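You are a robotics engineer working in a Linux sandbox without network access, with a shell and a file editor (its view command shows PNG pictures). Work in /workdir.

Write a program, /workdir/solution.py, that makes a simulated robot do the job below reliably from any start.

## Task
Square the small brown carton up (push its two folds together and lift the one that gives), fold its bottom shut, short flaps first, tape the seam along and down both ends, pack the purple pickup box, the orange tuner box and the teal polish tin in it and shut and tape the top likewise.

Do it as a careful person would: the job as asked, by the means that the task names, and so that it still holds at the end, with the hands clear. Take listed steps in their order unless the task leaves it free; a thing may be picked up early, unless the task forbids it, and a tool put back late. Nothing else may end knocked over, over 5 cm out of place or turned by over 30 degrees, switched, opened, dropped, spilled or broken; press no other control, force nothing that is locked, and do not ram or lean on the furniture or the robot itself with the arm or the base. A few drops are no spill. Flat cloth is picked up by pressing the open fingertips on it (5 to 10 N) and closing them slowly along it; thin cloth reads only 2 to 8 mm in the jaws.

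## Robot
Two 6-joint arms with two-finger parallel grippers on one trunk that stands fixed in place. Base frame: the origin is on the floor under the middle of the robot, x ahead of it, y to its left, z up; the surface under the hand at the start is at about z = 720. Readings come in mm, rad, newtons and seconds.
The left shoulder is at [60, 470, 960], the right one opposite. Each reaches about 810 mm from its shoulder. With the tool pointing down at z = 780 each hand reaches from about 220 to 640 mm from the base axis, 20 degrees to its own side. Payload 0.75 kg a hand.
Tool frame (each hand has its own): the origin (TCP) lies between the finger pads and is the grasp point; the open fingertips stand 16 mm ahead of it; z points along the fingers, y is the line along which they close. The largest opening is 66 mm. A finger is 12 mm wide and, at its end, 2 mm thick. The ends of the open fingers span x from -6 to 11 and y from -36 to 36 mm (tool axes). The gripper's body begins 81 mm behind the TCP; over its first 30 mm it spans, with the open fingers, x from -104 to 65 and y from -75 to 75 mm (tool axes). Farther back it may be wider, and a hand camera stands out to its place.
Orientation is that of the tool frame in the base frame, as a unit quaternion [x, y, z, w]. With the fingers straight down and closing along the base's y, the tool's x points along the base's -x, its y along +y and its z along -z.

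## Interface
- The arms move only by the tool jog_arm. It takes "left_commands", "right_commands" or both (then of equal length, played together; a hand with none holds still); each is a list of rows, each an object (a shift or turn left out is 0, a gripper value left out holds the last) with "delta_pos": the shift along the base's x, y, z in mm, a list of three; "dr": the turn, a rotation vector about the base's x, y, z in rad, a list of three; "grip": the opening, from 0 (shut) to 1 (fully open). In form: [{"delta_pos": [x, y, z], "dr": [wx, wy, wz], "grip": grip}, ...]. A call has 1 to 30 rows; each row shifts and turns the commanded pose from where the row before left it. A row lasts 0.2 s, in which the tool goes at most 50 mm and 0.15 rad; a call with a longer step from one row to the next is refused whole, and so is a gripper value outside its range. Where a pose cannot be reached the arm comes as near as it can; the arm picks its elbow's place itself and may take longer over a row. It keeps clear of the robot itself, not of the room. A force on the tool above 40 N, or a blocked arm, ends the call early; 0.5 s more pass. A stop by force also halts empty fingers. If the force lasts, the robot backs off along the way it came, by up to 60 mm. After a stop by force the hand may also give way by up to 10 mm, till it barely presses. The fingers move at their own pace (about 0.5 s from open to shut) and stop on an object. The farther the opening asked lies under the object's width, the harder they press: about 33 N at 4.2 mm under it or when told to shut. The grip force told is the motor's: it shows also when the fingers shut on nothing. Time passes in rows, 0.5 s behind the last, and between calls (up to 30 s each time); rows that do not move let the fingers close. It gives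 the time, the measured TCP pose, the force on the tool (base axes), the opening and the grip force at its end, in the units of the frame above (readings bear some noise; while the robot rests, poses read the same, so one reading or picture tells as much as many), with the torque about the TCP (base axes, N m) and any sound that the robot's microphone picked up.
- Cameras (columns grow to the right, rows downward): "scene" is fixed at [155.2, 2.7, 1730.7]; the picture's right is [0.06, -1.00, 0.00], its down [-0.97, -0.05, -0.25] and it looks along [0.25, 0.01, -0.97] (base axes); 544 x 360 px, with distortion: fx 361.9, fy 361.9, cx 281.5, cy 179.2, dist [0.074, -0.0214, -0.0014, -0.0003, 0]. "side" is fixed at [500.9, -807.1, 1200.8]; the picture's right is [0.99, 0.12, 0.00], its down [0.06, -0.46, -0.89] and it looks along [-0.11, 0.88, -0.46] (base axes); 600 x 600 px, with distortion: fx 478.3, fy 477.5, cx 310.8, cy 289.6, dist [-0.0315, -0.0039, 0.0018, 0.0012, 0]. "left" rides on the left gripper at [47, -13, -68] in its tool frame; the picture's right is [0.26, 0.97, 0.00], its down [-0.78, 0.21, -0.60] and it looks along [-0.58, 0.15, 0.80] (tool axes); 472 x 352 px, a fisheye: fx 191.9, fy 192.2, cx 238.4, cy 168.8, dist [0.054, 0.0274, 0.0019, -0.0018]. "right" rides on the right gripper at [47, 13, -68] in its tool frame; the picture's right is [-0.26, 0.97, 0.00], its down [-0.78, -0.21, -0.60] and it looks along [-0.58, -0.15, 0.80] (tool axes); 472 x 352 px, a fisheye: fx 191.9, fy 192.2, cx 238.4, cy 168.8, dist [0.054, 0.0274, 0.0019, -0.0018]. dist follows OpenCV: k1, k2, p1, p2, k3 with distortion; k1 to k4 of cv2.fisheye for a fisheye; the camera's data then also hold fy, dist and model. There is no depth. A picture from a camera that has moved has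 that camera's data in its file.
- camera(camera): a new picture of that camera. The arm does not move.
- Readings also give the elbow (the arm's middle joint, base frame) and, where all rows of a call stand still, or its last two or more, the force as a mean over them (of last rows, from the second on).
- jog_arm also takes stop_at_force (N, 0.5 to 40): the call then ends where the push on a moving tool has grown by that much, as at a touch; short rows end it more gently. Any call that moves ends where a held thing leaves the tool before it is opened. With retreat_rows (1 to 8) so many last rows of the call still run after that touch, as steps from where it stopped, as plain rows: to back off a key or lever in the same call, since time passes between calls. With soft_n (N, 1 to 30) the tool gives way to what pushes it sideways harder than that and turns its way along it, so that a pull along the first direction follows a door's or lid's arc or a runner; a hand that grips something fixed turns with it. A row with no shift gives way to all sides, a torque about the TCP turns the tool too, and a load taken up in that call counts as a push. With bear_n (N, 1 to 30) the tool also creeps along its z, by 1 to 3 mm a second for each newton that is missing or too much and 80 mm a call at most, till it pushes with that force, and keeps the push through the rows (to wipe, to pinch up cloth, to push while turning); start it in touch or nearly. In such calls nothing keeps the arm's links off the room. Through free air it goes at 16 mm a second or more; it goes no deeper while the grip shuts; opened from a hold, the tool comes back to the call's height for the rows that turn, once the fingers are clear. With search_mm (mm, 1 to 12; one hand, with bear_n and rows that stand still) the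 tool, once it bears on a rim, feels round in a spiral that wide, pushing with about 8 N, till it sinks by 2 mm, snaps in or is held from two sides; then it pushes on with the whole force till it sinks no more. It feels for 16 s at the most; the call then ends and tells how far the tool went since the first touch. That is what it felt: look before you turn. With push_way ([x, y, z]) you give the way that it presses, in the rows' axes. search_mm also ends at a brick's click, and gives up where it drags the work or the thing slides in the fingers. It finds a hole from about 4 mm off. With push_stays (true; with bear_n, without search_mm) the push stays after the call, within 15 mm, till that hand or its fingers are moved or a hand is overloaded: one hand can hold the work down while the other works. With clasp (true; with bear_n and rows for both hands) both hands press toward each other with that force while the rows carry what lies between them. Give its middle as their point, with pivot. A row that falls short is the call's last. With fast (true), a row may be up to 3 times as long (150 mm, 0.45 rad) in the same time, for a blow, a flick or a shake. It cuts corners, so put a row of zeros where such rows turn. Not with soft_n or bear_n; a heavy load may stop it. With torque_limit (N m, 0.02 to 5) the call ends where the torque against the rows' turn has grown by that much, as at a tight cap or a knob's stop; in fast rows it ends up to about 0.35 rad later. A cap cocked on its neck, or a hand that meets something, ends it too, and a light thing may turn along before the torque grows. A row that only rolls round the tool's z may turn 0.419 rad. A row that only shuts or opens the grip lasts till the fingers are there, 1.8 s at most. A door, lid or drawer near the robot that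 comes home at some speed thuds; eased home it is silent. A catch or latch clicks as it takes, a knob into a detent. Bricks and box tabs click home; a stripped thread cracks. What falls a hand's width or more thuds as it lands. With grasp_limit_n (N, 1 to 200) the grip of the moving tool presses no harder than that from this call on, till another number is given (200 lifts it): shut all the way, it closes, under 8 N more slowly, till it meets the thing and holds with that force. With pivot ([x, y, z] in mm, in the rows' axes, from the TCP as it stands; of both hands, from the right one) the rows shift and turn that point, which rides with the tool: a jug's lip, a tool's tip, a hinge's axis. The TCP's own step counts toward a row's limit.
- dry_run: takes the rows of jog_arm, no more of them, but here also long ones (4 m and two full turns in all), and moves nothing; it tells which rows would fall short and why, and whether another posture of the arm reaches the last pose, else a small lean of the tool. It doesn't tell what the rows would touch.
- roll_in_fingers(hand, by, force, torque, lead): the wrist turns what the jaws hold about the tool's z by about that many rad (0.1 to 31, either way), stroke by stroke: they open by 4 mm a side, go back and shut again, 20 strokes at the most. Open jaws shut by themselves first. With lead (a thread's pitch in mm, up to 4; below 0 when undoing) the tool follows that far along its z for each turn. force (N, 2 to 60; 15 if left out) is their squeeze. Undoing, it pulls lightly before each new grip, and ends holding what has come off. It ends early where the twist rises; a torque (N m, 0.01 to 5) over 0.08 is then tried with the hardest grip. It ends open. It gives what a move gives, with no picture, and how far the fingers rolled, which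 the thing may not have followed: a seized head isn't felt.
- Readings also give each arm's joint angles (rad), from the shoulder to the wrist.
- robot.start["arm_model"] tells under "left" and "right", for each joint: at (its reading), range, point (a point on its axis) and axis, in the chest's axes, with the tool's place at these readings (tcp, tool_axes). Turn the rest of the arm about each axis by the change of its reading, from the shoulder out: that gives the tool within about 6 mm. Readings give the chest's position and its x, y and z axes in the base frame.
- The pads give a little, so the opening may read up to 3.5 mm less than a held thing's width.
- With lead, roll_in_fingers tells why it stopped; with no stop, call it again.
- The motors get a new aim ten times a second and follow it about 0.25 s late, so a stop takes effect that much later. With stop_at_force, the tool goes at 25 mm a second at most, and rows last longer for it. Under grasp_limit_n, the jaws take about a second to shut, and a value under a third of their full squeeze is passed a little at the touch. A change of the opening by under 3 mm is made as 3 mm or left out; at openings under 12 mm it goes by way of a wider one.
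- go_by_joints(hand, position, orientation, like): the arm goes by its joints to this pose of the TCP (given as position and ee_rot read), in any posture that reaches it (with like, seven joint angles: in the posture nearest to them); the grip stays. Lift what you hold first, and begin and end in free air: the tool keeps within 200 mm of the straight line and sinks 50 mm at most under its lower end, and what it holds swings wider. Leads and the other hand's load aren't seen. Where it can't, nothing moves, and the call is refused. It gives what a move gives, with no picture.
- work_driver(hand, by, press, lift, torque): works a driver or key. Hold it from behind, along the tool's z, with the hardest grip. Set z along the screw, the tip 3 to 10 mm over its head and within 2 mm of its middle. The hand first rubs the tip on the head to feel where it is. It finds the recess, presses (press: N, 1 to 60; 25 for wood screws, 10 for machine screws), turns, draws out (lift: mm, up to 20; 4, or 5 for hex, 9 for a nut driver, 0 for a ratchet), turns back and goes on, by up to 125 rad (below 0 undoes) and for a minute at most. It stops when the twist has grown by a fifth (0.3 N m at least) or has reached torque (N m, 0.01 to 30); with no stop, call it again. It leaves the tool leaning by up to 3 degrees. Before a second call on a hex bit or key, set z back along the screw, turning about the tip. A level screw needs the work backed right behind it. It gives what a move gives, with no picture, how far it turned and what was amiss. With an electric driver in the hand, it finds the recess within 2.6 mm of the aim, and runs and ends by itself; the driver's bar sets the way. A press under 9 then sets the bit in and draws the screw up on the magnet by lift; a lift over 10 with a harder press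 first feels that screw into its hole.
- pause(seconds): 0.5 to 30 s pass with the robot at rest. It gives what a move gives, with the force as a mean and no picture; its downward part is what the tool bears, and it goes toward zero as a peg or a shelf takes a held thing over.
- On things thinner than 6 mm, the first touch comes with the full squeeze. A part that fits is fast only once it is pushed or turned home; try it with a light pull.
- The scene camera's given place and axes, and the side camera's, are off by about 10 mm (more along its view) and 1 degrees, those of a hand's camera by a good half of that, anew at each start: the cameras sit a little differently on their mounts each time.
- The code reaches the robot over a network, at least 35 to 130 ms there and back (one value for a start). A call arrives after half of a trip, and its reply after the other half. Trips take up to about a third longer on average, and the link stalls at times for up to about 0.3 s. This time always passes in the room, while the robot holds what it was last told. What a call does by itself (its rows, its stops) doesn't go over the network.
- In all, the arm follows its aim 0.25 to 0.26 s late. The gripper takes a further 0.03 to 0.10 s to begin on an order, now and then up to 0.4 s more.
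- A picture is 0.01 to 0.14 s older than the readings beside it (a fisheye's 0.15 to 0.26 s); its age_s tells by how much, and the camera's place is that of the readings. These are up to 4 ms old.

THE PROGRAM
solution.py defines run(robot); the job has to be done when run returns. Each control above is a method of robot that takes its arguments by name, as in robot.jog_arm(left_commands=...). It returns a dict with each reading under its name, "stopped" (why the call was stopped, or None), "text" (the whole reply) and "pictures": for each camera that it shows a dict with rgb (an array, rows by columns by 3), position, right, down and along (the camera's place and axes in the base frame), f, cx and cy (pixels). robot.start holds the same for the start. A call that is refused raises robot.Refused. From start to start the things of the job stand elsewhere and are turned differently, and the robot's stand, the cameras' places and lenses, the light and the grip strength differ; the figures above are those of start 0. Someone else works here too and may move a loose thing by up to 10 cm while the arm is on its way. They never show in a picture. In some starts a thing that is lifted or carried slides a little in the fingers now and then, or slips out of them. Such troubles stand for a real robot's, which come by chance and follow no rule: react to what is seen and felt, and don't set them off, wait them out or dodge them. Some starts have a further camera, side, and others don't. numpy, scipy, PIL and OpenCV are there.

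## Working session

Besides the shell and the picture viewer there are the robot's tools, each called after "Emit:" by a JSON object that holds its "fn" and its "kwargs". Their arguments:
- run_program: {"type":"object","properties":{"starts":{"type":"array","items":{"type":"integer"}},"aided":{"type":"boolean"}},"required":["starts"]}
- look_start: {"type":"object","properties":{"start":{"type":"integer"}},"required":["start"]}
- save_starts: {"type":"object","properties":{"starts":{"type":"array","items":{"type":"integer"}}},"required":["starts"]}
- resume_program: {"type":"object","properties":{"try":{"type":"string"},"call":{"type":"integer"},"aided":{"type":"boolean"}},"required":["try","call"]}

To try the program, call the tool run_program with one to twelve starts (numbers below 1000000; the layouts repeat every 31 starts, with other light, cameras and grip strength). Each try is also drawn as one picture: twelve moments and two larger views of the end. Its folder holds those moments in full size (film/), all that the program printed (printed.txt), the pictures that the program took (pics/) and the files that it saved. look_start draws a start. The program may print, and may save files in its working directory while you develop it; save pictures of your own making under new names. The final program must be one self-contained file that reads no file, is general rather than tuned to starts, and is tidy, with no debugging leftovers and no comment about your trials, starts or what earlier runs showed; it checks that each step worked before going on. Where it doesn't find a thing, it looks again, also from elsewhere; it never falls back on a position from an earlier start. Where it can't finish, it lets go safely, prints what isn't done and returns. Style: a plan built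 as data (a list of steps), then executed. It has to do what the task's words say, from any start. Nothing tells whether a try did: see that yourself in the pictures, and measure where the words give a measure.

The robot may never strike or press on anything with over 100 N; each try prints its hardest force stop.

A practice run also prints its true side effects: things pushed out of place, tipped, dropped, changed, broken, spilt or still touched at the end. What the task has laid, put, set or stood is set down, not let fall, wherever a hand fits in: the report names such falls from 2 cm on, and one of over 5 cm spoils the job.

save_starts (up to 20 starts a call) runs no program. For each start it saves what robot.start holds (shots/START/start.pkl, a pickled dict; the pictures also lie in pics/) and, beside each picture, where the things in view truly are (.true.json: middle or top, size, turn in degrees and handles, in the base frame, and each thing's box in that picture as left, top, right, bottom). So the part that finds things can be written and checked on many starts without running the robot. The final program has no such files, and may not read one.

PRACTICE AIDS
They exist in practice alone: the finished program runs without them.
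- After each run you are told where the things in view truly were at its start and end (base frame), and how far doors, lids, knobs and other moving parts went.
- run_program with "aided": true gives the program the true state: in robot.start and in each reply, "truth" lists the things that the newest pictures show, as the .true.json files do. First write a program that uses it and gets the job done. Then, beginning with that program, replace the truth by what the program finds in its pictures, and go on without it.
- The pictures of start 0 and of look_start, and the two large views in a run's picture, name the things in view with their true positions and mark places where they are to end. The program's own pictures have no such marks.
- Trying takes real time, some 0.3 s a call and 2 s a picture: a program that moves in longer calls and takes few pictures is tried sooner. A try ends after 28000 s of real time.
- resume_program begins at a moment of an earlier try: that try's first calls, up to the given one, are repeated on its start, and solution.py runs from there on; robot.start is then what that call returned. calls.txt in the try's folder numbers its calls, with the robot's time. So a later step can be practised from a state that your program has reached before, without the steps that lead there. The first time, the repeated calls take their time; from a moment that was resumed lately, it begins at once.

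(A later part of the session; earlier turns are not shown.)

View /workdir/runs/108_start3118/film.png

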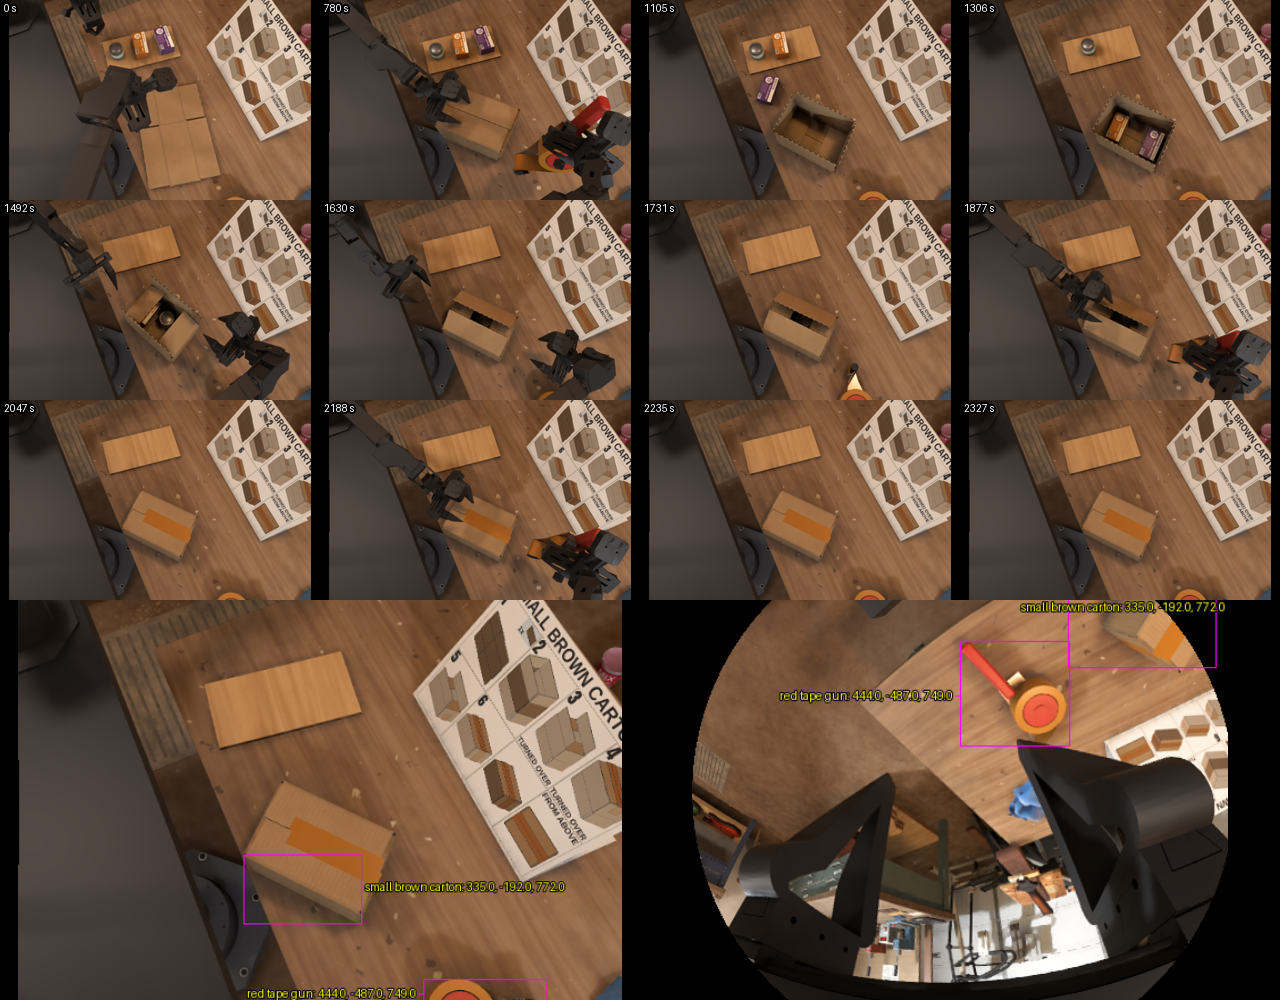

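```bash
cd /workdir && cat src/i_tape.py
```

```text
# ---------------------------------------------------------------------------------------------------------------------
# Taping. The gun runs from the right end to the left one, held from the near side.
# ---------------------------------------------------------------------------------------------------------------------
TAPING = (388, -148, -49)
PITCH, LIFTED, SEAT = 40, 27, -4.5
ON_TOP, ON_END = 11.5, LONG / 2 + CARD + 12

# Stages of the roller: along the seam, above the flaps, the gun's lean ahead, the push ahead and down, and how far it
# is aimed to the far side to make up for the gun's twisting in the jaws.
READY = [(-190, 50, -10), (-150, 22, -15), (-140, -56, -15, 0, 0, -3)]
FIRST_END = [(-ON_END, -56, -15, 4, 0, -1), (-ON_END, -56, -15, 8, 0, 2), (-ON_END, -4, -15, 8, 0, 6)]
FIRST_CORNER = [(-ON_END, -4, -14, 0, 0, 0), (-135, 24, -14)]
FIRST_HALF = [(-60, ON_TOP, 0, 1, 8, 5), (-12, ON_TOP, 0, 1, 8, 5), (-12, ON_TOP, 0, 0, 8, 4)]
SECOND_HALF = [(40, ON_TOP, 10, 1, 8, 2), (70, ON_TOP, 28, 2, 8, 2),
               (88, ON_TOP, 45, 1, 7, 3), (108, ON_TOP, 53, 1, 7, 4)]
SECOND_CORNER = [(120, 13, 53, 0, 1, 5), (144, 8, 53, 0, 0, 2)]
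SECOND_END = [(ON_END, -16, 54, -4, 0, 3), (ON_END, -16, 54, -8, 0, 7),
              (ON_END, -35, 54, -8, 1, 11), (ON_END, -62, 48, -8, 1, 13)]
CUT = [(ON_END, -62, 41, -7, 0, 12), (ON_END, -61, 34, -7, 0, 12), (ON_END + 3, -60, 26, -6, 0, 10)]


def held_gun(pitch):
    """The gun in the tool's axes, pitched so far toward the fingertips."""
    axes = np.column_stack([vec(cosd(pitch), 0, sind(pitch)), -Y, vec(sind(pitch), 0, -cosd(pitch))])
    return Gun(-axes @ Gun.GRIP, axes)


def twisted(held, R, force):
    """The held gun as it prises the jaws apart under its weight and a push of the roller."""
    moment = np.cross(held.point(*Gun.ROLL), R.T @ -Z * held.weight) + np.cross(held.point(*Gun.ROLLER), R.T @ -force)
    angle = np.sign(moment[2]) * np.interp(abs(moment[2]), (0, 300, 600, 1100, 2000), (0, 1.5, 8, 15, 18))
    return held.moved(np.r_[np.zeros(3), held.axes[2] * angle - Y * abs(angle) / 6])


def rolling(carton, held, along, height, lean, ahead=0, down=0, aside=0):
    travel = -carton.axes[:, 0]
    u, w = -Z * cosd(lean) - travel * sind(lean), Z * sind(lean) - travel * cosd(lean)
    axes, force = np.column_stack([u, w, np.cross(u, w)]), travel * ahead - Z * down
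    gun = twisted(held, axes @ held.axes.T, force)
    point = carton.middle + Z * (LONG_HINGE + CARD / 2 + height) + travel * along + np.cross(travel, Z) * aside
    return Pose.touching(point, axes @ gun.axes.T, gun.point(*Gun.ROLLER), None, force)


def lifting(gun, pitch, twist, draw=0):
    """The hand's way down to the handle, and up with it while the roller's end stays on the table, drawn so far back."""
    def raised(steep):
        axes = flat @ turn(Y, steep)
        shift = (flat - axes) @ vec(199, 0, -21) - flat[:, 0] * np.interp(steep, (0, 24), (0, draw))
        return Pose(gun.point(*Gun.GRIP) + shift, axes @ held_gun(min(steep, pitch)).axes.T)

    flat = turn(Z, twist) @ gun.axes
    return [replace(raised(0) + Z * 110, gap=52), *map(raised, np.linspace(0, pitch + LIFTED, 7))]


def carrying(low, ready, held, sense):
    """From the gun's home to the carton, keeping it so steep that it does not pivot in the fingers."""
    before, after = (azimuth(pose.R @ held.axes[:, 2]) for pose in (low, ready))
    whole, hub = (after - before) % 360 - 360 * (sense < 0), ready.p - vec(0, 70, 0)
    start = low + Z * 80
    return [replace(start.turned(Z, whole * share, start.p), p=start.p + (hub - start.p) * (share, share, share ** 0.5))
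            for share in np.linspace(0, 1, 7)] + [ready]


def fetching(job, gun, held, twist, draw, sense):
    lift = lifting(gun, 90 - np.degrees(np.arccos(held.axes[2, 0])), twist, draw)
    return lift, carrying(lift[-1], rolling(job.carton, held, *READY[0]), held, sense)


def best_fetch(job, gun, held, limit=16):
    """The hand's twist against the handle, how far it draws the gun back, and the sense in which the wrist rolls."""
    def cost(choice):
        path = sum(fetching(job, gun, held, *choice), [])
        room = job.right.track(in_step({job.right: path}, 200, 50)[job.right], False)[1]
        return lack(room, 0.09) + abs(choice[0]) / 30 + choice[1] / 300

    return min(product(range(-limit, limit + 1, 2), (0, 30, 60, 90), (1, -1)), key=cost)


def holding_down(carton, along, aside, stance, gap):
    """The left hand's way onto the shut flaps, so far along the seam and toward the far side."""
    travel = -carton.axes[:, 0]
    point = carton.middle + Z * (LONG_HINGE + CARD / 2) + travel * along + np.cross(travel, Z) * aside
    pose = Pose.touching(point, aim(carton.yaw + stance[0], *stance[1:]), TIP_LOW, gap)
    return [pose + Z * (25 if aside else 62), replace(pose, force=-Z * 6), replace(pose, force=-Z * 18)]


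def find_gun(job):
    """Find the gun lying flat near its last place. Till it is found so, it counts as fallen."""
    job.gun_astray = True
    job.find_again('gun')
    job.gun_astray = False


def gun_below(job):
    """A last look at the lying gun, from just above its handle."""
    before, views = job.things['gun'], job.views(job.right, fixed=())
    seen = job.spot_in(views, 'gun', before, before.middle, 40) or (
        job.look('gun', views) and job.things['gun'].red_handle(views) > 8)
    if not seen or norm(job.things['gun'].middle - before.middle) > 22:
        raise Trouble('the gun has moved')
    return job.things['gun']


def grip_handle(job, grip, force):
    """Grasp the lying gun. If someone else has moved it, it now belongs where it lies."""
    if job.gun_left and norm(job.things['gun'].middle - job.gun_left.middle) > 25:
        job.gun_home = job.things['gun']
    job.gun_left = None
    job.settle({job.right: grip + Z * 4}, speed=70)
    job.feel(job.right, grip + -Z * 9)
    job.move({job.right: grip}, speed=20)
    job.grasp(job.right, 'gun', 14, 30, force)


def take_gun(job):
    """Lift the handle in a light grip till the gun has its pitch, then hold it fast and bring it to the carton."""
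    hand, held, gun = job.right, held_gun(PITCH), job.things['gun']
    twist, draw, sense = best_fetch(job, gun, held)
    job.reach(hand, sum(fetching(job, gun, held, twist, draw, sense), []), 'gun')
    twist += gun.yaw - gun_below(job).yaw
    (_, grip, *lift), carry = fetching(job, job.things['gun'], held, twist, draw, sense)
    grip_handle(job, grip, 15)
    rg(job, 'grasped %s %s/%s' % (twist, sense, draw))
    hand.held = held
    job.settle({hand: lift}, speed=60, spin=15)
    rg(job, 'raised')
    job.grasp(hand, 'gun', 14, 30)
    job.move({hand: carry}, spin=30)
    rg(job, 'ready')


def put_gun_back(job):
    hand, travel = job.right, -job.carton.axes[:, 0]
    choice = best_fetch(job, job.gun_home, hand.held, 20)
    (above, flat, *lift, raised), carry = fetching(job, job.gun_home, hand.held, *choice)
    over = carry[-1] + travel * ((hand.goal.point(hand.held.point(*Gun.ROLLER)) - carry[-1].point()) @ travel)
    nearest = min(range(len(carry)), key=lambda k: norm(turn_between(carry[k].R, hand.goal.R)))
    way = [over + Z * 35, carry[-1] + Z * 35] * (nearest >= len(carry) - 2) + carry[nearest::-1]
    job.move({hand: [*way, raised + Z * 40]}, spin=30)
    job.settle({hand: raised + Z * 3}, speed=30)
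    rg(job, 'over home')
    job.grip({hand: 0}, grasp_limit_n=15)
    job.move({hand: lift[::-1]}, speed=50, spin=14)
    hand.held = None
    job.settle({hand: flat + Z * 3}, speed=25)
    rg(job, 'down')
    job.let_go(hand, 52)
    job.things['gun'] = job.gun_home
    job.move({hand: above}, speed=90)


def slide_gun(job, goal):
    """Take the lying gun by its handle and slide it to the goal, turned as nearly like it as the wrist allows."""
    def path(gun, twists):
        return [*lifting(gun, 0, twists[0])[:2], lifting(goal, 0, twists[1])[1]]

    hand, gun = job.right, job.things['gun']
    twists = min(product(range(-16, 17, 8), repeat=2),
                 key=lambda twists: job.effort({hand: path(gun, twists)}, 'gun') + np.abs(twists).sum() / 50)
    job.reach(hand, path(gun, twists), 'gun')
    _, grip, end = path(gun_below(job), twists)
    grip_handle(job, grip, 200)
    job.settle({hand: end}, speed=40, spin=12)
    rg(job, 'slid')
    job.let_go(hand, 52)
    job.things['gun'] = goal
    job.shift({hand: Z * 110}, speed=90)
    find_gun(job)


def straighten_gun(job):
    """Slide the gun to where it was taken from, if it has come down elsewhere."""
    for _ in range(3):
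        gun, home = job.things['gun'], job.gun_home
        if norm(gun.middle - home.middle) < 34 and abs(wrap(gun.yaw - home.yaw)) < 24:
            job.gun_left = gun
            return
        slide_gun(job, home)
    raise Trouble('the gun does not slide into its place')


def follow_gun(job):
    """See with the right hand's own camera how the gun has shifted in its jaws. A twist in them does not last."""
    hand, (view,) = job.right, job.views(job.right, fixed=())
    gun = before = twisted(hand.held, hand.at.R, np.zeros(3)).carried(hand.at)
    for _ in range(3):
        gun, clear = on_handle(gun, view)
    job.noted('gun', gun, Fit(0, clear, 0, 0, 0))
    if clear > 1.5 and norm(gun.point(*Gun.ROLLER) - before.point(*Gun.ROLLER)) < 45:
        shift = (gun.point(*Gun.GRIP) - before.point(*Gun.GRIP)) @ before.axes
        turned = turn_between(before.axes, gun.axes) @ before.axes
        hand.held = hand.held.moved(np.r_[shift, np.clip(turned, (-45, -45, -1.5), (45, 45, 1.5))])


def look_at_gun(job, seat=0):
    """See how far the gun has slid and pitched in the right hand. Across the handle the jaws seat it."""
    hand, views = job.right, job.views(job.left, fixed=['scene'])
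    views[1].leave_out(job.carton.faces()[:4].reshape(-1, 3), 2)
    (slid, _, sunk, pitched, _), share = tinted(twisted(hand.held, hand.at.R, np.zeros(3)).carried(hand.at), views)
    if share < 0.5:
        raise Trouble('the gun does not sit in the hand as it should')
    hand.held = hand.held.moved([slid, seat, sunk, 0, pitched, 0])
    job.noted('gun', twisted(hand.held, hand.at.R, np.zeros(3)).carried(hand.at), Fit(0, share, 0, 0, 0))


def hold_down(job, along, aside, stances, gap, stages):
    """Press the left fingers on the flaps, clear of the right hand and the gun at the stages."""
    def path(carton, stance):
        return holding_down(carton, along, aside, stance, gap)

    left, right = job.hands
    busy = right.track([rolling(job.carton, right.held, *stage) for stage in stages], False)[0]
    boxes = job.obstacles('carton') + [box for q in busy for box in right.boxes(q)]
    stance = min(stances, key=lambda stance: round(strain(left, path(job.carton, stance), boxes)[0], 1))
    job.reach(left, path(job.carton, stance), 'carton')
    above, *press = path(job.carton if aside else job.check('carton', left), stance)
    job.settle({left: above})
    job.move({left: press}, speed=35)
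    sh(job, 'held %s' % (stance,), left)
    job.things['carton'] = job.carton.bent(90, 90, 90, 90)


def roll(job, stages, speed=30, move=Job.move):
    """Take the roller through the stages, with the gun leaning a little less where the arm would be stretched straight."""
    hand = job.right
    for along, height, lean, *push in stages:
        poses = [rolling(job.carton, hand.held, along, height, lean - less, *push) for less in range(6)]
        move(job, {hand: next((pose for pose in poses if hand.span(pose) < 586), poses[-1])}, speed=speed, spin=14)
        rg(job, (along, height, lean, *push))
        if abs(hand.miss @ job.carton.axes[:, 0]) > 34:
            raise Trouble('the roller is not where it should be on the carton')


def land_on_first_end(job):
    roll(job, READY[2:], 60, Job.settle)
    return FIRST_END


def land_on_top(job):
    """Set the roller down just beyond the first edge; farther on, if it drops off the edge. The stages from there on."""
    for along in (-85, -72, -60):
        roll(job, [(along, 24, -6, 0, 0, 2)], move=Job.settle)
        roll(job, [(along, ON_TOP, -6, 0, 6, 3)])
        if job.right.miss[2] > -5:
            return FIRST_HALF
        roll(job, FIRST_CORNER[-1:])
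    raise Trouble('the roller does not come to rest on the flaps')


def land_on_second_end(job):
    """Bring the roller against the second end just under the edge; lower, if it rides up. The stages from there on."""
    for height in (-16, -25, -34):
        roll(job, [(144, height, 53, 0, 0, -1)], move=Job.settle)
        roll(job, [(ON_END - 4, height, 54, 0, 0, 1), (ON_END, height, 54, -3, 0, 3)])
        if job.right.miss @ job.carton.axes[:, 0] < 12:
            return [(stage[0], min(stage[1], height), *stage[2:]) for stage in SECOND_END]
        roll(job, SECOND_CORNER[-1:])
    raise Trouble('the roller does not come to rest on the end')


def lay(job, land, retreat):
    """Land the roller and roll on, listening for the tape coming off the roll. If it stays silent, try to either side."""
    for aside in (-11, 22, -11):
        stages, job.sounds = land(job), ''
        roll(job, stages)
        if 'rip' in job.sounds:
            return
        roll(job, [retreat])
        job.right.learn(np.cross(Z, job.carton.axes[:, 0]) * aside)
    raise Trouble('the tape does not take hold')


def tape_first_half(job):
    hold_down(job, 40, 0, [(0, 42), (0, 38), (0, 47)], JAWS, FIRST_HALF[-1:])
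    roll(job, READY[1:2], 80, Job.settle)
    job.check('carton', job.left)
    look_at_gun(job, SEAT)
    lay(job, land_on_first_end, (-142, -4, -15))
    roll(job, FIRST_CORNER)
    follow_gun(job)
    lay(job, land_on_top, (-14, 28, 0))


def tape_second_half(job):
    left = job.left
    job.release(left)
    job.shift({left: Z * 30 - job.carton.axes[:, 0] * 25}, speed=60)
    job.shift({left: np.cross(Z, job.carton.axes[:, 0]) * 110}, speed=90)
    hold_down(job, 10, 53, product((-45, -55, -35), (54, 48, 60), (-45, 0)), 0, FIRST_HALF[-1:] + SECOND_HALF + CUT[:1])
    roll(job, SECOND_HALF + SECOND_CORNER)
    follow_gun(job)
    lay(job, land_on_second_end, (148, -58, 50))
    roll(job, CUT)


def lift_off(job):
    """Take the gun out and up from wherever it is at the carton, and only then the hand that holds the carton."""
    left, right = job.hands
    gun, carton = twisted(right.held, right.at.R, np.zeros(3)).carried(right.at), job.carton
    along, aside, height = (gun.point(*Gun.ROLLER) - carton.middle - Z * LONG_HINGE) @ turn(Z, carton.yaw + 180)
    if abs(along) < 175 and abs(aside) < 70 and height < 50:
        out = along if height > -10 and abs(along) < 100 else 160 if along > 0 else -150
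        lean = np.degrees(np.arcsin(gun.axes[:, 0] @ carton.axes[:, 0]))
        roll(job, [(out, height + 6, min(lean, 45)), (out, 60, min(lean, 20))], 70)
    job.release(left)
    rise = np.clip(carton.middle[2] + LONG_HINGE + 75 - left.at.p[2], 0, 60)
    job.shift({left: (Z - carton.axes[:, 0] / 3) * rise})
    job.park(left)
    sh(job, 'left off')


def stripe(view, start, end, across, glossy=False):
    """The least by which a band stands out from the card on the way from start to end, by its colour or by glare."""
    def contrast(middle):
        band, beside = abs(offsets - middle) < 16, abs(offsets - middle) > 32
        red, yellow, tone = np.median(values[..., band], -1) - np.median(values[..., beside], -1)
        return np.maximum(red + yellow, glossy * (tone + abs(red) + abs(yellow)))

    offsets = np.arange(-62, 63, 2.0)
    pixels = view.camera.pixel(np.linspace(start, end, 12)[:, None] + offsets[:, None] * across)
    values = np.array([sample(plane, pixels) for plane in (view.redness, view.yellowness, view.tone)])
    best = max(map(contrast, range(-16, 17, 4)), key=np.mean)
    log('  stripe', view.name, (best * 100).round())
    return best.min()


def taped(job):
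    """Whether tape shows along the seam and down both ends, and the flaps stay flat."""
    job.park()
    carton = job.carton
    top, along, across = carton.middle + Z * LONG_HINGE, carton.axes[:, 0], np.cross(Z, carton.axes[:, 0])
    if stripe(job.views(fixed=['scene'])[0], top - along * 96, top + along * 96, across, glossy=True) < 0.16:
        return False
    for hand in job.hands:
        job.reach(hand, [replace(from_end(carton, hand, (0, 48), -90, 70, 30), gap=JAWS)])
    views = job.views(*job.hands)
    job.look('carton', views)
    job.park()
    edges = [top - along * hand.side * (LONG / 2 + CARD) for hand in job.hands]
    ends = [stripe(view, edge - Z * 9, edge - Z * 38, across) for view, edge in zip(views[-2:], edges)]
    return min(ends) > 0.3 and job.carton.upper_bends.min() > 78


def tape(job):
    bring(job, *TAPING)
    if taped(job):
        return
    find_gun(job)
    take_gun(job)
    tape_first_half(job)
    tape_second_half(job)
    lift_off(job)
    put_gun_back(job)
    find_gun(job)
    job.see('carton')
    if not taped(job):
        raise Trouble('the tape does not hold the seam and both ends')
```

```bash
cd /workdir && cat src/f_job.py src/y_plan.py
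```

```text
# ---------------------------------------------------------------------------------------------------------------------
# What is known of the bench, and the moves and looks that all steps share
# ---------------------------------------------------------------------------------------------------------------------
PARK = (285, 552, 1090, 20, 10, 0)
LOOKOUTS = [(450, 200, 920, -80, 50, 160), (280, -30, 940, 10, 25, -5), (330, 100, 970, -30, 20, 0),
            (420, 220, 920, -125, 35, -35), (270, -30, 930, 20, 50, -130), (260, 290, 920, -80, 30, -25)]


def posture(hand, row):
    """Joint angles for a row of x, y, z, azimuth, tilt and roll of the left hand; mirrored for the right one."""
    x, y, z, toward, tilt, roll = row
    return hand.track([Pose(vec(x, y * hand.side, z), aim(toward * hand.side, tilt, roll * hand.side))], False)[0][0]


def lack(have, ample):
    """A cost that is 0 where there is ample room and 1 where there is none."""
    return max(0.0, 1 - have / ample) ** 2


def strain(hand, poses, boxes):
    """The cost of following the poses past the boxes, and the joint angles to begin with."""
    options, steps = [], in_step({hand: poses}, 200, 50)[hand]
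    hardest = int(np.argmax([norm(pose.force) for pose in steps]))
    for flipped in (False, True):
        q, room = hand.track(steps, flipped)
        cost = lack(room, 0.2) + 0.02 * (flipped != (hand.joints[4] < 0))
        if cost < 30:
            stretch = norm(hand.pose(q[hardest] + hand.give(q[hardest], steps[hardest])).p - hand.pose(q[hardest]).p)
            cost += lack(62 - stretch, 12) + lack(hand.clearance(q, boxes, max(pose.gap or 0 for pose in poses)).min(), 25)
        options.append((cost, q[0]))
    return min(options, key=lambda option: option[0])


def room_for(thing, boxes):
    """How far the thing keeps off the boxes, seen from above."""
    corners = np.array([box.corners() for box in thing.boxes()])[:, BOX_EDGES]
    points = corners[:, :, :1] + (corners[:, :, 1:] - corners[:, :, :1]) * np.linspace(0, 1, 5)[:, None]
    return min(replace(box, size=box.size + Z * 400).distance(points).min() for box in boxes)


def descend(cost, values, steps):
    """Values near the given ones at which the cost is low, by trying ever shorter steps along each of them."""
    values = np.array(values, float)
    best = cost(values)
    for size in (1, 0.5, 0.25):
        for _ in range(6):
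            tries = [values + step * size for step in np.concatenate([np.diag(steps), -np.diag(steps)])]
            costs = [cost(attempt) for attempt in tries]
            if min(costs) >= best:
                break
            best, values = min(costs), tries[int(np.argmin(costs))]
    return best, values


def minimise(cost, *ranges):
    """The least cost and its values, from the best few points of a grid."""
    starts = sorted(product(*ranges), key=cost)[:3]
    return min((descend(cost, start, [(r[1] - r[0]) / 2 for r in ranges]) for start in starts), key=lambda found: found[0])


class Job(Rig):
    def __init__(self, robot):
        super().__init__(robot)
        self.errors = {name: np.zeros(6) for name in ('scene', 'side') if name in robot.start['pictures']}
        self.things, self.leaflet, self.calibrated = {}, [], False
        self.gun_home, self.gun_left, self.gun_astray = None, None, False
        self.work, self.creased, self.doubted, self.packed = None, set(), [], {}

    @property
    def carton(self):
        return self.things['carton']

    def resting(self, *but):
        """The things that no hand holds."""
        return [thing for name, thing in self.things.items() if name not in (*but, self.left.holds, self.right.holds)]

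    def obstacles(self, *but):
        return self.leaflet + [box for thing in self.resting(*but) for box in thing.boxes()]

    def views(self, *hands, fixed=None):
        """New pictures from the hands' cameras and from those that stand still."""
        if hands:
            self.wait(0.5)
        return [view_of(self.call('camera', camera=name)['pictures'][name], name, self.hands, self.errors.get(name))
                for name in [*(self.errors if fixed is None else fixed), *(hand.name for hand in hands)]]

    def go(self, hand, joints, gap=JAWS):
        """Go through free air to the joint angles, round the carton rather than between its flaps."""
        hulls = [thing.hull() for thing in self.resting() if isinstance(thing, Carton)]
        self.swing(hand, joints, self.obstacles() + hulls, gap)

    def park(self, *hands):
        """Take the hands out of the way. A move by the joints sets their commanded pose anew, if touches have shifted it."""
        for hand in hands or self.hands:
            if np.abs(posture(hand, PARK) - hand.joints).max() > 0.15:
                self.go(hand, posture(hand, PARK))
                if norm((hand.reading.p - hand.sent.p) * (1, 1, 0.5)) > 8:
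                    log('  resync', hand.name, (hand.reading.p - hand.sent.p).round())
                    self.by_joints(hand, posture(hand, PARK))

    def reach(self, hand, poses, *touched):
        """Go to the first pose in a posture from which the hand can follow the rest."""
        cost, q = strain(hand, poses, self.obstacles(*touched))
        if cost > 2.5:
            raise Trouble(f'the {hand.name} hand has no room for its next move')
        self.go(hand, q, poses[0].gap)

    def grasp(self, hand, what, least, most, force=200):
        """Shut the fingers. If they do not find a thing of the right width, open them again before the hand moves."""
        opening = hand.gap
        self.grip({hand: 0}, grasp_limit_n=force)
        if not least < hand.gap < most:
            if not hand.holds:
                self.grip({hand: opening})
            raise Trouble(f'the {what} is not between the fingers')
        hand.holds = what

    def effort(self, paths, *touched):
        boxes = self.obstacles(*touched)
        return sum(strain(hand, poses, boxes)[0] for hand, poses in paths.items())

    def both(self, pairs):
        """Paths for the two hands from pairs of poses."""
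        return {hand: list(poses) for hand, poses in zip(self.hands, zip(*pairs))}

    def look(self, name, views, guesses=(), radius=0, angle=0):
        """Bring a thing's place up to date, searching so far round the guesses. False if it is not seen there."""
        guesses = list(guesses or [self.things[name]])
        if radius:
            afar, yaws = [view for view in views if not view.hand], np.arange(-angle, angle + 1, 3)
            peaks = [peak for guess in guesses for peak in sweep(guess, afar, radius, yaws)]
            guesses = guesses[:1] + [guess for _, guess in sorted(peaks, key=lambda peak: -peak[0])[:5]]
        (found,), result = best_fit(guesses, views, self.resting(name, 'board'))
        seen = result.match > (0.4 if name == 'carton' and self.calibrated else 0.3) and result.count > 12
        if seen:
            self.things[name] = found
        self.noted(name, found, result)
        return seen

    def see(self, name, *guesses):
        """Find a thing again, with the hands out of the way."""
        self.park()
        views = self.views()
        if not any(self.look(name, views, guesses, radius, angle) for radius, angle in ((39, 15), (126, 36), (220, 90))):
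            raise Trouble(f'the {name} is not where or as it should be')
        return self.things[name]

    def check(self, name, *hands):
        """A last look at a thing from the hands that are about to touch it."""
        before = self.things[name]
        if not self.look(name, self.views(*hands)) or norm(self.things[name].middle - before.middle) > 20:
            raise Trouble(f'the {name} has moved')
        return self.things[name]

    def check_closely(self, name, hand):
        """A last look at a box or the tin. A poor match stops the hand, but only once at the same place."""
        before = self.things[name]
        found, match = fit_close(before, *self.views(hand, fixed=()))
        log('  close', name, '%.2f' % match, (found.middle - before.middle).round())
        if match < 0.85 and all(norm(place - before.middle) > 10 for place in self.doubted):
            self.doubted.append(before.middle)
            raise Trouble(f'the {name} has moved')
        self.things[name] = found
        return found

    def find(self, name, thing, around, radius):
        """Look for a thing that lies flat: with the hands parked, then from elsewhere, and at last farther round."""
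        def all_views():
            self.park()
            yield self.views(self.right if name == 'gun' else self.left)
            for hand, row in product(self.hands, LOOKOUTS[1:3]):
                self.park(self.other(hand))
                self.go(hand, posture(hand, row))
                yield self.views(hand, fixed=())

        tried = []
        for views in all_views():
            if self.spot_in(views, name, thing, around, radius):
                return
            tried.append(views)
        if not any(self.spot_in(views, name, thing, around, 2.5 * radius) for views in tried):
            raise Trouble(f'the {name} is not to be seen')

    def find_again(self, name):
        """Find a box, the tin or the gun near its last place, on the board or beside it."""
        self.find(name, self.things[name], self.things[name].middle, 170)
        thing, (board,) = self.things[name], self.things['board'].boxes()
        if name in goods():
            raised = board.distance(at_height(thing.middle, board.middle[2])) < 0
            self.things[name] = replace(thing, middle=thing.laid().middle + Z * board.size[2] * raised)
            self.park()
            self.look(name, self.views(self.left))
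        return self.things[name]

    def masked(self, view, name):
        """The view without the other things, which might be taken for the named one."""
        view = copy(view)
        view.usable = view.usable.copy()
        for box in self.obstacles(name, 'board', *(goods() if name == 'board' else ())):
            view.leave_out(box.corners(), 0)
        for box in self.leaflet:
            view.leave_out(box.corners(), 4)
        return view

    def spot_in(self, views, name, thing, around, radius):
        """Whether the thing shows by its colours in any of the views from above, and then by its edges in all of them."""
        guesses = [guess for view in views if view.name != 'side'
                   for guess in spot(thing, self.masked(view, name), around, radius)]
        return bool(guesses) and self.look(name, views, guesses)


def survey(job):
    """Find all things, and learn from them where the cameras and the fingertips truly are."""
    job.things.clear()
    job.park()
    fixed = job.views()
    job.leaflet = find_leaflet(fixed[0])
    wanted = [('carton', flat_carton(), vec(400, -150, 0), 280), ('board', order_board(), vec(420, 200, 0), 280),
              *((name, thing, vec(420, 200, 0), 330) for name, thing in goods().items())]
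    for name, *search in wanted:
        if not job.spot_in(fixed[:1], name, *search):
            job.find(name, *search)
            job.park()
    views = list(fixed)
    for hand in job.hands:
        for row in LOOKOUTS:
            job.go(hand, posture(hand, row))
            views += job.views(hand, fixed=())
        job.park(hand)
    marks = ['carton', 'board', 'purple box', 'orange box']
    fitted, offs = calibrate([job.things[name] for name in marks], views, job.hands)
    if fixed[0] not in offs or min(sum(view.hand is hand for view in offs) for hand in job.hands) < 4:
        raise Trouble('the pictures do not agree with each other')
    job.errors = {view.name: offs[view] for view in fixed if view in offs}
    job.things.update(zip(marks, fitted))
    job.calibrated = True
    views = job.views()
    job.leaflet = find_leaflet(views[0])
    for name, *search in wanted:
        if name not in marks or not job.look(name, views):
            job.find(name, *search)
    job.find('gun', Gun(vec(0, 0, TABLE + 29), np.eye(3)), vec(420, -470, 0), 240)
    job.gun_home = job.gun_left = job.things['gun']


# ---------------------------------------------------------------------------------------------------------------------
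# The plan
# ---------------------------------------------------------------------------------------------------------------------
ATTEMPTS = 5
PLAN = [
    ('look round and calibrate', survey),
    ('square the carton up', square_up),
    ('stand it on end', stand_up),
    ('fold the short bottom flaps', fold_short_flaps),
    ('fold the long bottom flaps', fold_long_flaps),
    ('tape the bottom', tape),
    ('leave the gun where it was', straighten_gun),
    ('turn the carton over', turn_over),
    ('pack the purple box', pack, 'purple box'),
    ('pack the orange box', pack, 'orange box'),
    ('pack the tin', pack, 'tin'),
    ('fold the short top flaps', fold_short_flaps),
    ('fold the long top flaps', fold_long_flaps),
    ('tape the top', tape),
    ('leave the gun where it was', straighten_gun),
]


def let_go_safely(job):
    """Put down what the hands hold, and draw them back the way their fingers point."""
    job.release(job.right)
    if job.right.holds == 'gun' and job.right.held and job.right.gap > 10:
        lift_off(job)
        put_gun_back(job)
    job.release(job.left)
    for hand in sorted(job.hands, key=lambda hand: bool(hand.held)):
        name = hand.holds
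        job.gun_astray |= name == 'gun'
        if hand.held and hand.gap < 10:
            job.things[name] = hand.held.carried(hand.at).laid()
            job.let_go(hand, JAWS)
        elif hand.held:
            high = max(hand.at.p[2], CARRYING)
            job.move({hand: [replace(pose, p=at_height(pose.p, high)) for pose in (hand.at, hand.source)]}, speed=100)
            set_down(job, hand, name, hand.source)
        elif name:
            job.let_go(hand, min(JAWS, hand.gap + 30))
        if hand.clearance(hand.joints[None], job.obstacles())[0] < 25:
            job.move({hand: [hand.goal.back(60), hand.goal.back(60) + Z * 50]}, speed=60)
        job.park(hand)


def find_carton(job):
    """Find the carton again, however far it stands open or its upper flaps are folded."""
    carton = job.carton
    shapes = [carton.sheared(shear) for shear in SHEARS] if carton.lying else [
        carton.bent(long, short, long, short) for long, short in ((0, 0), (0, 25), (0, 62), (25, 86), (52, 87))]
    job.park()
    views = job.views()
    places = [place for shape in [carton, *shapes] for _, place in sweep(shape, views, 90, np.arange(-30, 31, 3), 2)]
    if not job.look('carton', views, [carton, *places]):
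        job.see('carton', carton, *shapes)


def attempt(job, what, do, *arguments):
    """Do a step, and after any trouble look afresh and try again. False if it cannot be done."""
    for number in range(ATTEMPTS):
        try:
            if number and 'carton' in job.things:
                find_carton(job)
            if job.gun_astray:
                recover_gun(job)
            do(job, *arguments)
            return True
        except Exception as trouble:
            print(f'{what}: {trouble}')
            job.noted_trouble(trouble)
        for _ in range(3):
            try:
                let_go_safely(job)
                break
            except Exception as trouble:
                print(f'letting go: {trouble}')
    return False


def run(robot):
    job = Job(robot)
    for number, step in enumerate(PLAN):
        if not attempt(job, *step):
            print('Not done: ' + '; '.join(what for what, *_ in PLAN[number:]))
            return
    print('The carton is packed, shut and taped.')
```

```bash
cd /workdir && cut -c1-200 runs/108_start3118/calls.txt | sed -n '880,1193p' | awk '{print}' | cut -c1-110 | head -330
```

```text
880 1695.0 s camera
881 1695.1 s camera
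882 1697.8 s jog_arm
883 1698.9 s pause
884 1698.9 s camera
885 1701.8 s jog_arm
886 1702.9 s pause
887 1703.0 s camera
888 1705.2 s jog_arm
889 1706.3 s pause
890 1706.4 s camera
891 1713.8 s jog_arm
892 1716.0 s jog_arm
893 1716.8 s jog_arm
894 1717.9 s jog_arm
895 1720.9 s jog_arm
896 1722.3 s jog_arm
897 1724.0 s jog_arm
898 1729.5 s jog_arm
899 1730.6 s pause
900 1730.7 s camera
901 1730.8 s camera
902 1733.5 s jog_arm
903 1734.5 s pause
904 1734.6 s camera
905 1737.5 s jog_arm
906 1738.6 s pause
907 1738.6 s camera
908 1740.9 s jog_arm
909 1742.0 s pause
910 1742.1 s camera
911 1750.2 s jog_arm
912 1752.4 s jog_arm
913 1753.2 s jog_arm
914 1756.2 s jog_arm
915 1762.8 s jog_arm
916 1766.7 s jog_arm
917 1773.3 s jog_arm
918 1775.0 s jog_arm
919 1776.2 s jog_arm
920 1777.8 s jog_arm
921 1780.7 s jog_arm
922 1781.8 s pause
923 1781.8 s camera
924 1781.9 s camera
925 1784.6 s jog_arm
926 1785.7 s pause
927 1785.8 s camera
928 1788.4 s jog_arm
929 1789.5 s pause
930 1789.6 s camera
931 1791.9 s jog_arm
932 1792.9 s pause
933 1793.0 s camera
934 1797.1 s jog_arm
935 1798.2 s pause
936 1798.3 s camera
937 1798.4 s camera
938 1799.5 s camera
939 1806.3 s jog_arm
940 1807.3 s jog_arm
941 1813.5 s jog_arm
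942 1814.6 s pause
943 1814.7 s camera
944 1814.7 s camera
945 1814.8 s camera
946 1822.3 s jog_arm
947 1823.3 s jog_arm
948 1829.5 s jog_arm
949 1830.6 s pause
950 1830.6 s camera
951 1830.7 s camera
952 1839.3 s jog_arm
953 1840.7 s jog_arm
954 1841.7 s pause
955 1841.8 s camera
956 1844.5 s jog_arm
957 1845.2 s jog_arm
958 1846.2 s jog_arm
959 1848.1 s jog_arm
960 1849.3 s jog_arm
961 1851.7 s jog_arm
962 1857.1 s jog_arm
963 1857.8 s jog_arm
964 1858.6 s jog_arm
965 1859.4 s jog_arm
966 1866.0 s jog_arm
967 1869.4 s jog_arm
968 1876.2 s jog_arm
969 1877.2 s pause
970 1877.3 s camera
971 1877.4 s camera
972 1878.5 s jog_arm
973 1879.3 s jog_arm
974 1880.1 s jog_arm
975 1883.2 s jog_arm
976 1884.5 s jog_arm
977 1885.3 s jog_arm
978 1886.1 s jog_arm
979 1887.2 s pause
980 1887.2 s camera
981 1887.3 s camera
982 1888.8 s pause
983 1888.9 s camera
984 1888.9 s camera
985 1891.0 s jog_arm
986 1891.7 s jog_arm
987 1893.1 s jog_arm
988 1894.3 s jog_arm
989 1896.7 s jog_arm
990 1898.5 s jog_arm
991 1900.2 s jog_arm
992 1901.3 s pause
993 1901.4 s camera
994 1905.3 s jog_arm
995 1906.4 s jog_arm
996 1908.6 s jog_arm
997 1910.8 s jog_arm
998 1911.6 s jog_arm
999 1912.8 s jog_arm
1000 1914.1 s jog_arm
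1001 1916.1 s jog_arm
1002 1920.4 s jog_arm
1003 1921.1 s jog_arm
1004 1921.9 s jog_arm
1005 1924.2 s jog_arm
1006 1927.8 s jog_arm
1007 1931.6 s jog_arm
1008 1934.8 s jog_arm
1009 1936.9 s jog_arm
1010 1938.3 s jog_arm
1011 1939.9 s jog_arm
1012 1941.0 s pause
1013 1941.0 s camera
1014 1943.2 s jog_arm
1015 1943.9 s jog_arm
1016 1945.5 s jog_arm
1017 1946.7 s jog_arm
1018 1948.5 s jog_arm
1019 1950.2 s jog_arm
1020 1951.8 s jog_arm
1021 1953.0 s jog_arm
1022 1955.0 s jog_arm
1023 1957.2 s jog_arm
1024 1958.9 s jog_arm
1025 1960.0 s jog_arm
1026 1960.8 s jog_arm
1027 1961.8 s jog_arm
1028 1962.8 s jog_arm
1029 1964.3 s jog_arm
1030 1966.0 s jog_arm
1031 1968.0 s jog_arm
1032 1968.8 s jog_arm
1033 1970.4 s jog_arm
1034 1971.6 s jog_arm
1035 1973.4 s jog_arm
1036 1975.1 s jog_arm
1037 1975.9 s jog_arm
1038 1977.5 s jog_arm
1039 1978.7 s jog_arm
1040 1980.7 s jog_arm
1041 1982.8 s jog_arm
1042 1984.4 s jog_arm
1043 1985.6 s jog_arm
1044 1986.4 s jog_arm
1045 1987.4 s jog_arm
1046 1988.1 s jog_arm
1047 1989.5 s jog_arm
1048 1990.7 s jog_arm
1049 1993.1 s jog_arm
1050 1995.9 s jog_arm
1051 1997.0 s jog_arm
1052 1998.2 s jog_arm
1053 2004.7 s jog_arm
1054 2012.0 s jog_arm
1055 2018.6 s jog_arm
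1056 2019.8 s jog_arm
1057 2021.7 s jog_arm
1058 2022.5 s jog_arm
1059 2023.8 s jog_arm
1060 2028.4 s jog_arm
1061 2030.4 s jog_arm
1062 2031.1 s jog_arm
1063 2032.1 s jog_arm
1064 2033.9 s jog_arm
1065 2034.7 s jog_arm
1066 2041.4 s jog_arm
1067 2042.8 s jog_arm
1068 2042.9 s camera
1069 2045.4 s camera
1070 2046.5 s pause
1071 2046.6 s camera
1072 2046.7 s camera
1073 2054.7 s jog_arm
1074 2056.1 s jog_arm
1075 2057.1 s pause
1076 2057.2 s camera
1077 2059.8 s jog_arm
1078 2060.5 s jog_arm
1079 2061.5 s jog_arm
1080 2063.5 s jog_arm
1081 2064.7 s jog_arm
1082 2066.9 s jog_arm
1083 2072.3 s jog_arm
1084 2073.1 s jog_arm
1085 2073.8 s jog_arm
1086 2075.1 s jog_arm
1087 2081.7 s jog_arm
1088 2085.1 s jog_arm
1089 2091.8 s jog_arm
1090 2092.8 s pause
1091 2092.9 s camera
1092 2093.0 s camera
1093 2093.9 s jog_arm
1094 2094.7 s jog_arm
1095 2095.6 s jog_arm
1096 2102.3 s jog_arm
1097 2109.5 s jog_arm
1098 2113.7 s jog_arm
1099 2115.7 s jog_arm
1100 2116.4 s jog_arm
1101 2117.2 s jog_arm
1102 2122.0 s jog_arm
1103 2124.4 s jog_arm
1104 2125.3 s jog_arm
1105 2127.1 s jog_arm
1106 2127.9 s jog_arm
1107 2134.8 s jog_arm
1108 2136.2 s jog_arm
1109 2136.3 s camera
1110 2139.0 s camera
1111 2140.1 s pause
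1112 2140.2 s camera
1113 2140.3 s camera
1114 2148.7 s jog_arm
1115 2150.1 s jog_arm
1116 2151.1 s pause
1117 2151.2 s camera
1118 2153.8 s jog_arm
1119 2154.7 s jog_arm
1120 2155.5 s jog_arm
1121 2156.4 s jog_arm
1122 2158.4 s jog_arm
1123 2159.6 s jog_arm
1124 2161.9 s jog_arm
1125 2167.3 s jog_arm
1126 2168.1 s jog_arm
1127 2168.9 s jog_arm
1128 2170.2 s jog_arm
1129 2176.8 s jog_arm
1130 2180.1 s jog_arm
1131 2186.9 s jog_arm
1132 2187.9 s pause
1133 2188.0 s camera
1134 2188.1 s camera
1135 2189.0 s jog_arm
1136 2189.8 s jog_arm
1137 2190.7 s jog_arm
1138 2197.5 s jog_arm
1139 2204.7 s jog_arm
1140 2208.8 s jog_arm
1141 2210.8 s jog_arm
1142 2211.6 s jog_arm
1143 2212.3 s jog_arm
1144 2217.6 s jog_arm
1145 2220.0 s jog_arm
1146 2220.8 s jog_arm
1147 2221.8 s jog_arm
1148 2223.5 s jog_arm
1149 2224.3 s jog_arm
1150 2231.1 s jog_arm
1151 2232.5 s jog_arm
1152 2232.5 s camera
1153 2234.9 s camera
1154 2236.0 s pause
1155 2236.1 s camera
1156 2236.2 s camera
1157 2244.3 s jog_arm
1158 2245.7 s jog_arm
1159 2246.8 s pause
1160 2246.8 s camera
1161 2249.4 s jog_arm
1162 2250.2 s jog_arm
1163 2251.0 s jog_arm
1164 2251.9 s jog_arm
1165 2253.8 s jog_arm
1166 2255.0 s jog_arm
1167 2257.4 s jog_arm
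1168 2262.8 s jog_arm
1169 2263.6 s jog_arm
1170 2264.3 s jog_arm
1171 2271.0 s jog_arm
1172 2274.3 s jog_arm
1173 2281.1 s jog_arm
1174 2282.2 s pause
1175 2282.2 s camera
1176 2282.3 s camera
1177 2283.2 s jog_arm
1178 2284.2 s jog_arm
1179 2285.2 s jog_arm
1180 2291.7 s jog_arm
1181 2298.8 s jog_arm
1182 2303.0 s jog_arm
1183 2305.0 s jog_arm
1184 2305.8 s jog_arm
1185 2307.0 s jog_arm
1186 2311.8 s jog_arm
1187 2314.2 s jog_arm
1188 2315.0 s jog_arm
1189 2316.4 s jog_arm
1190 2318.2 s jog_arm
1191 2319.0 s jog_arm
1192 2325.8 s jog_arm
1193 2327.2 s jog_arm
```

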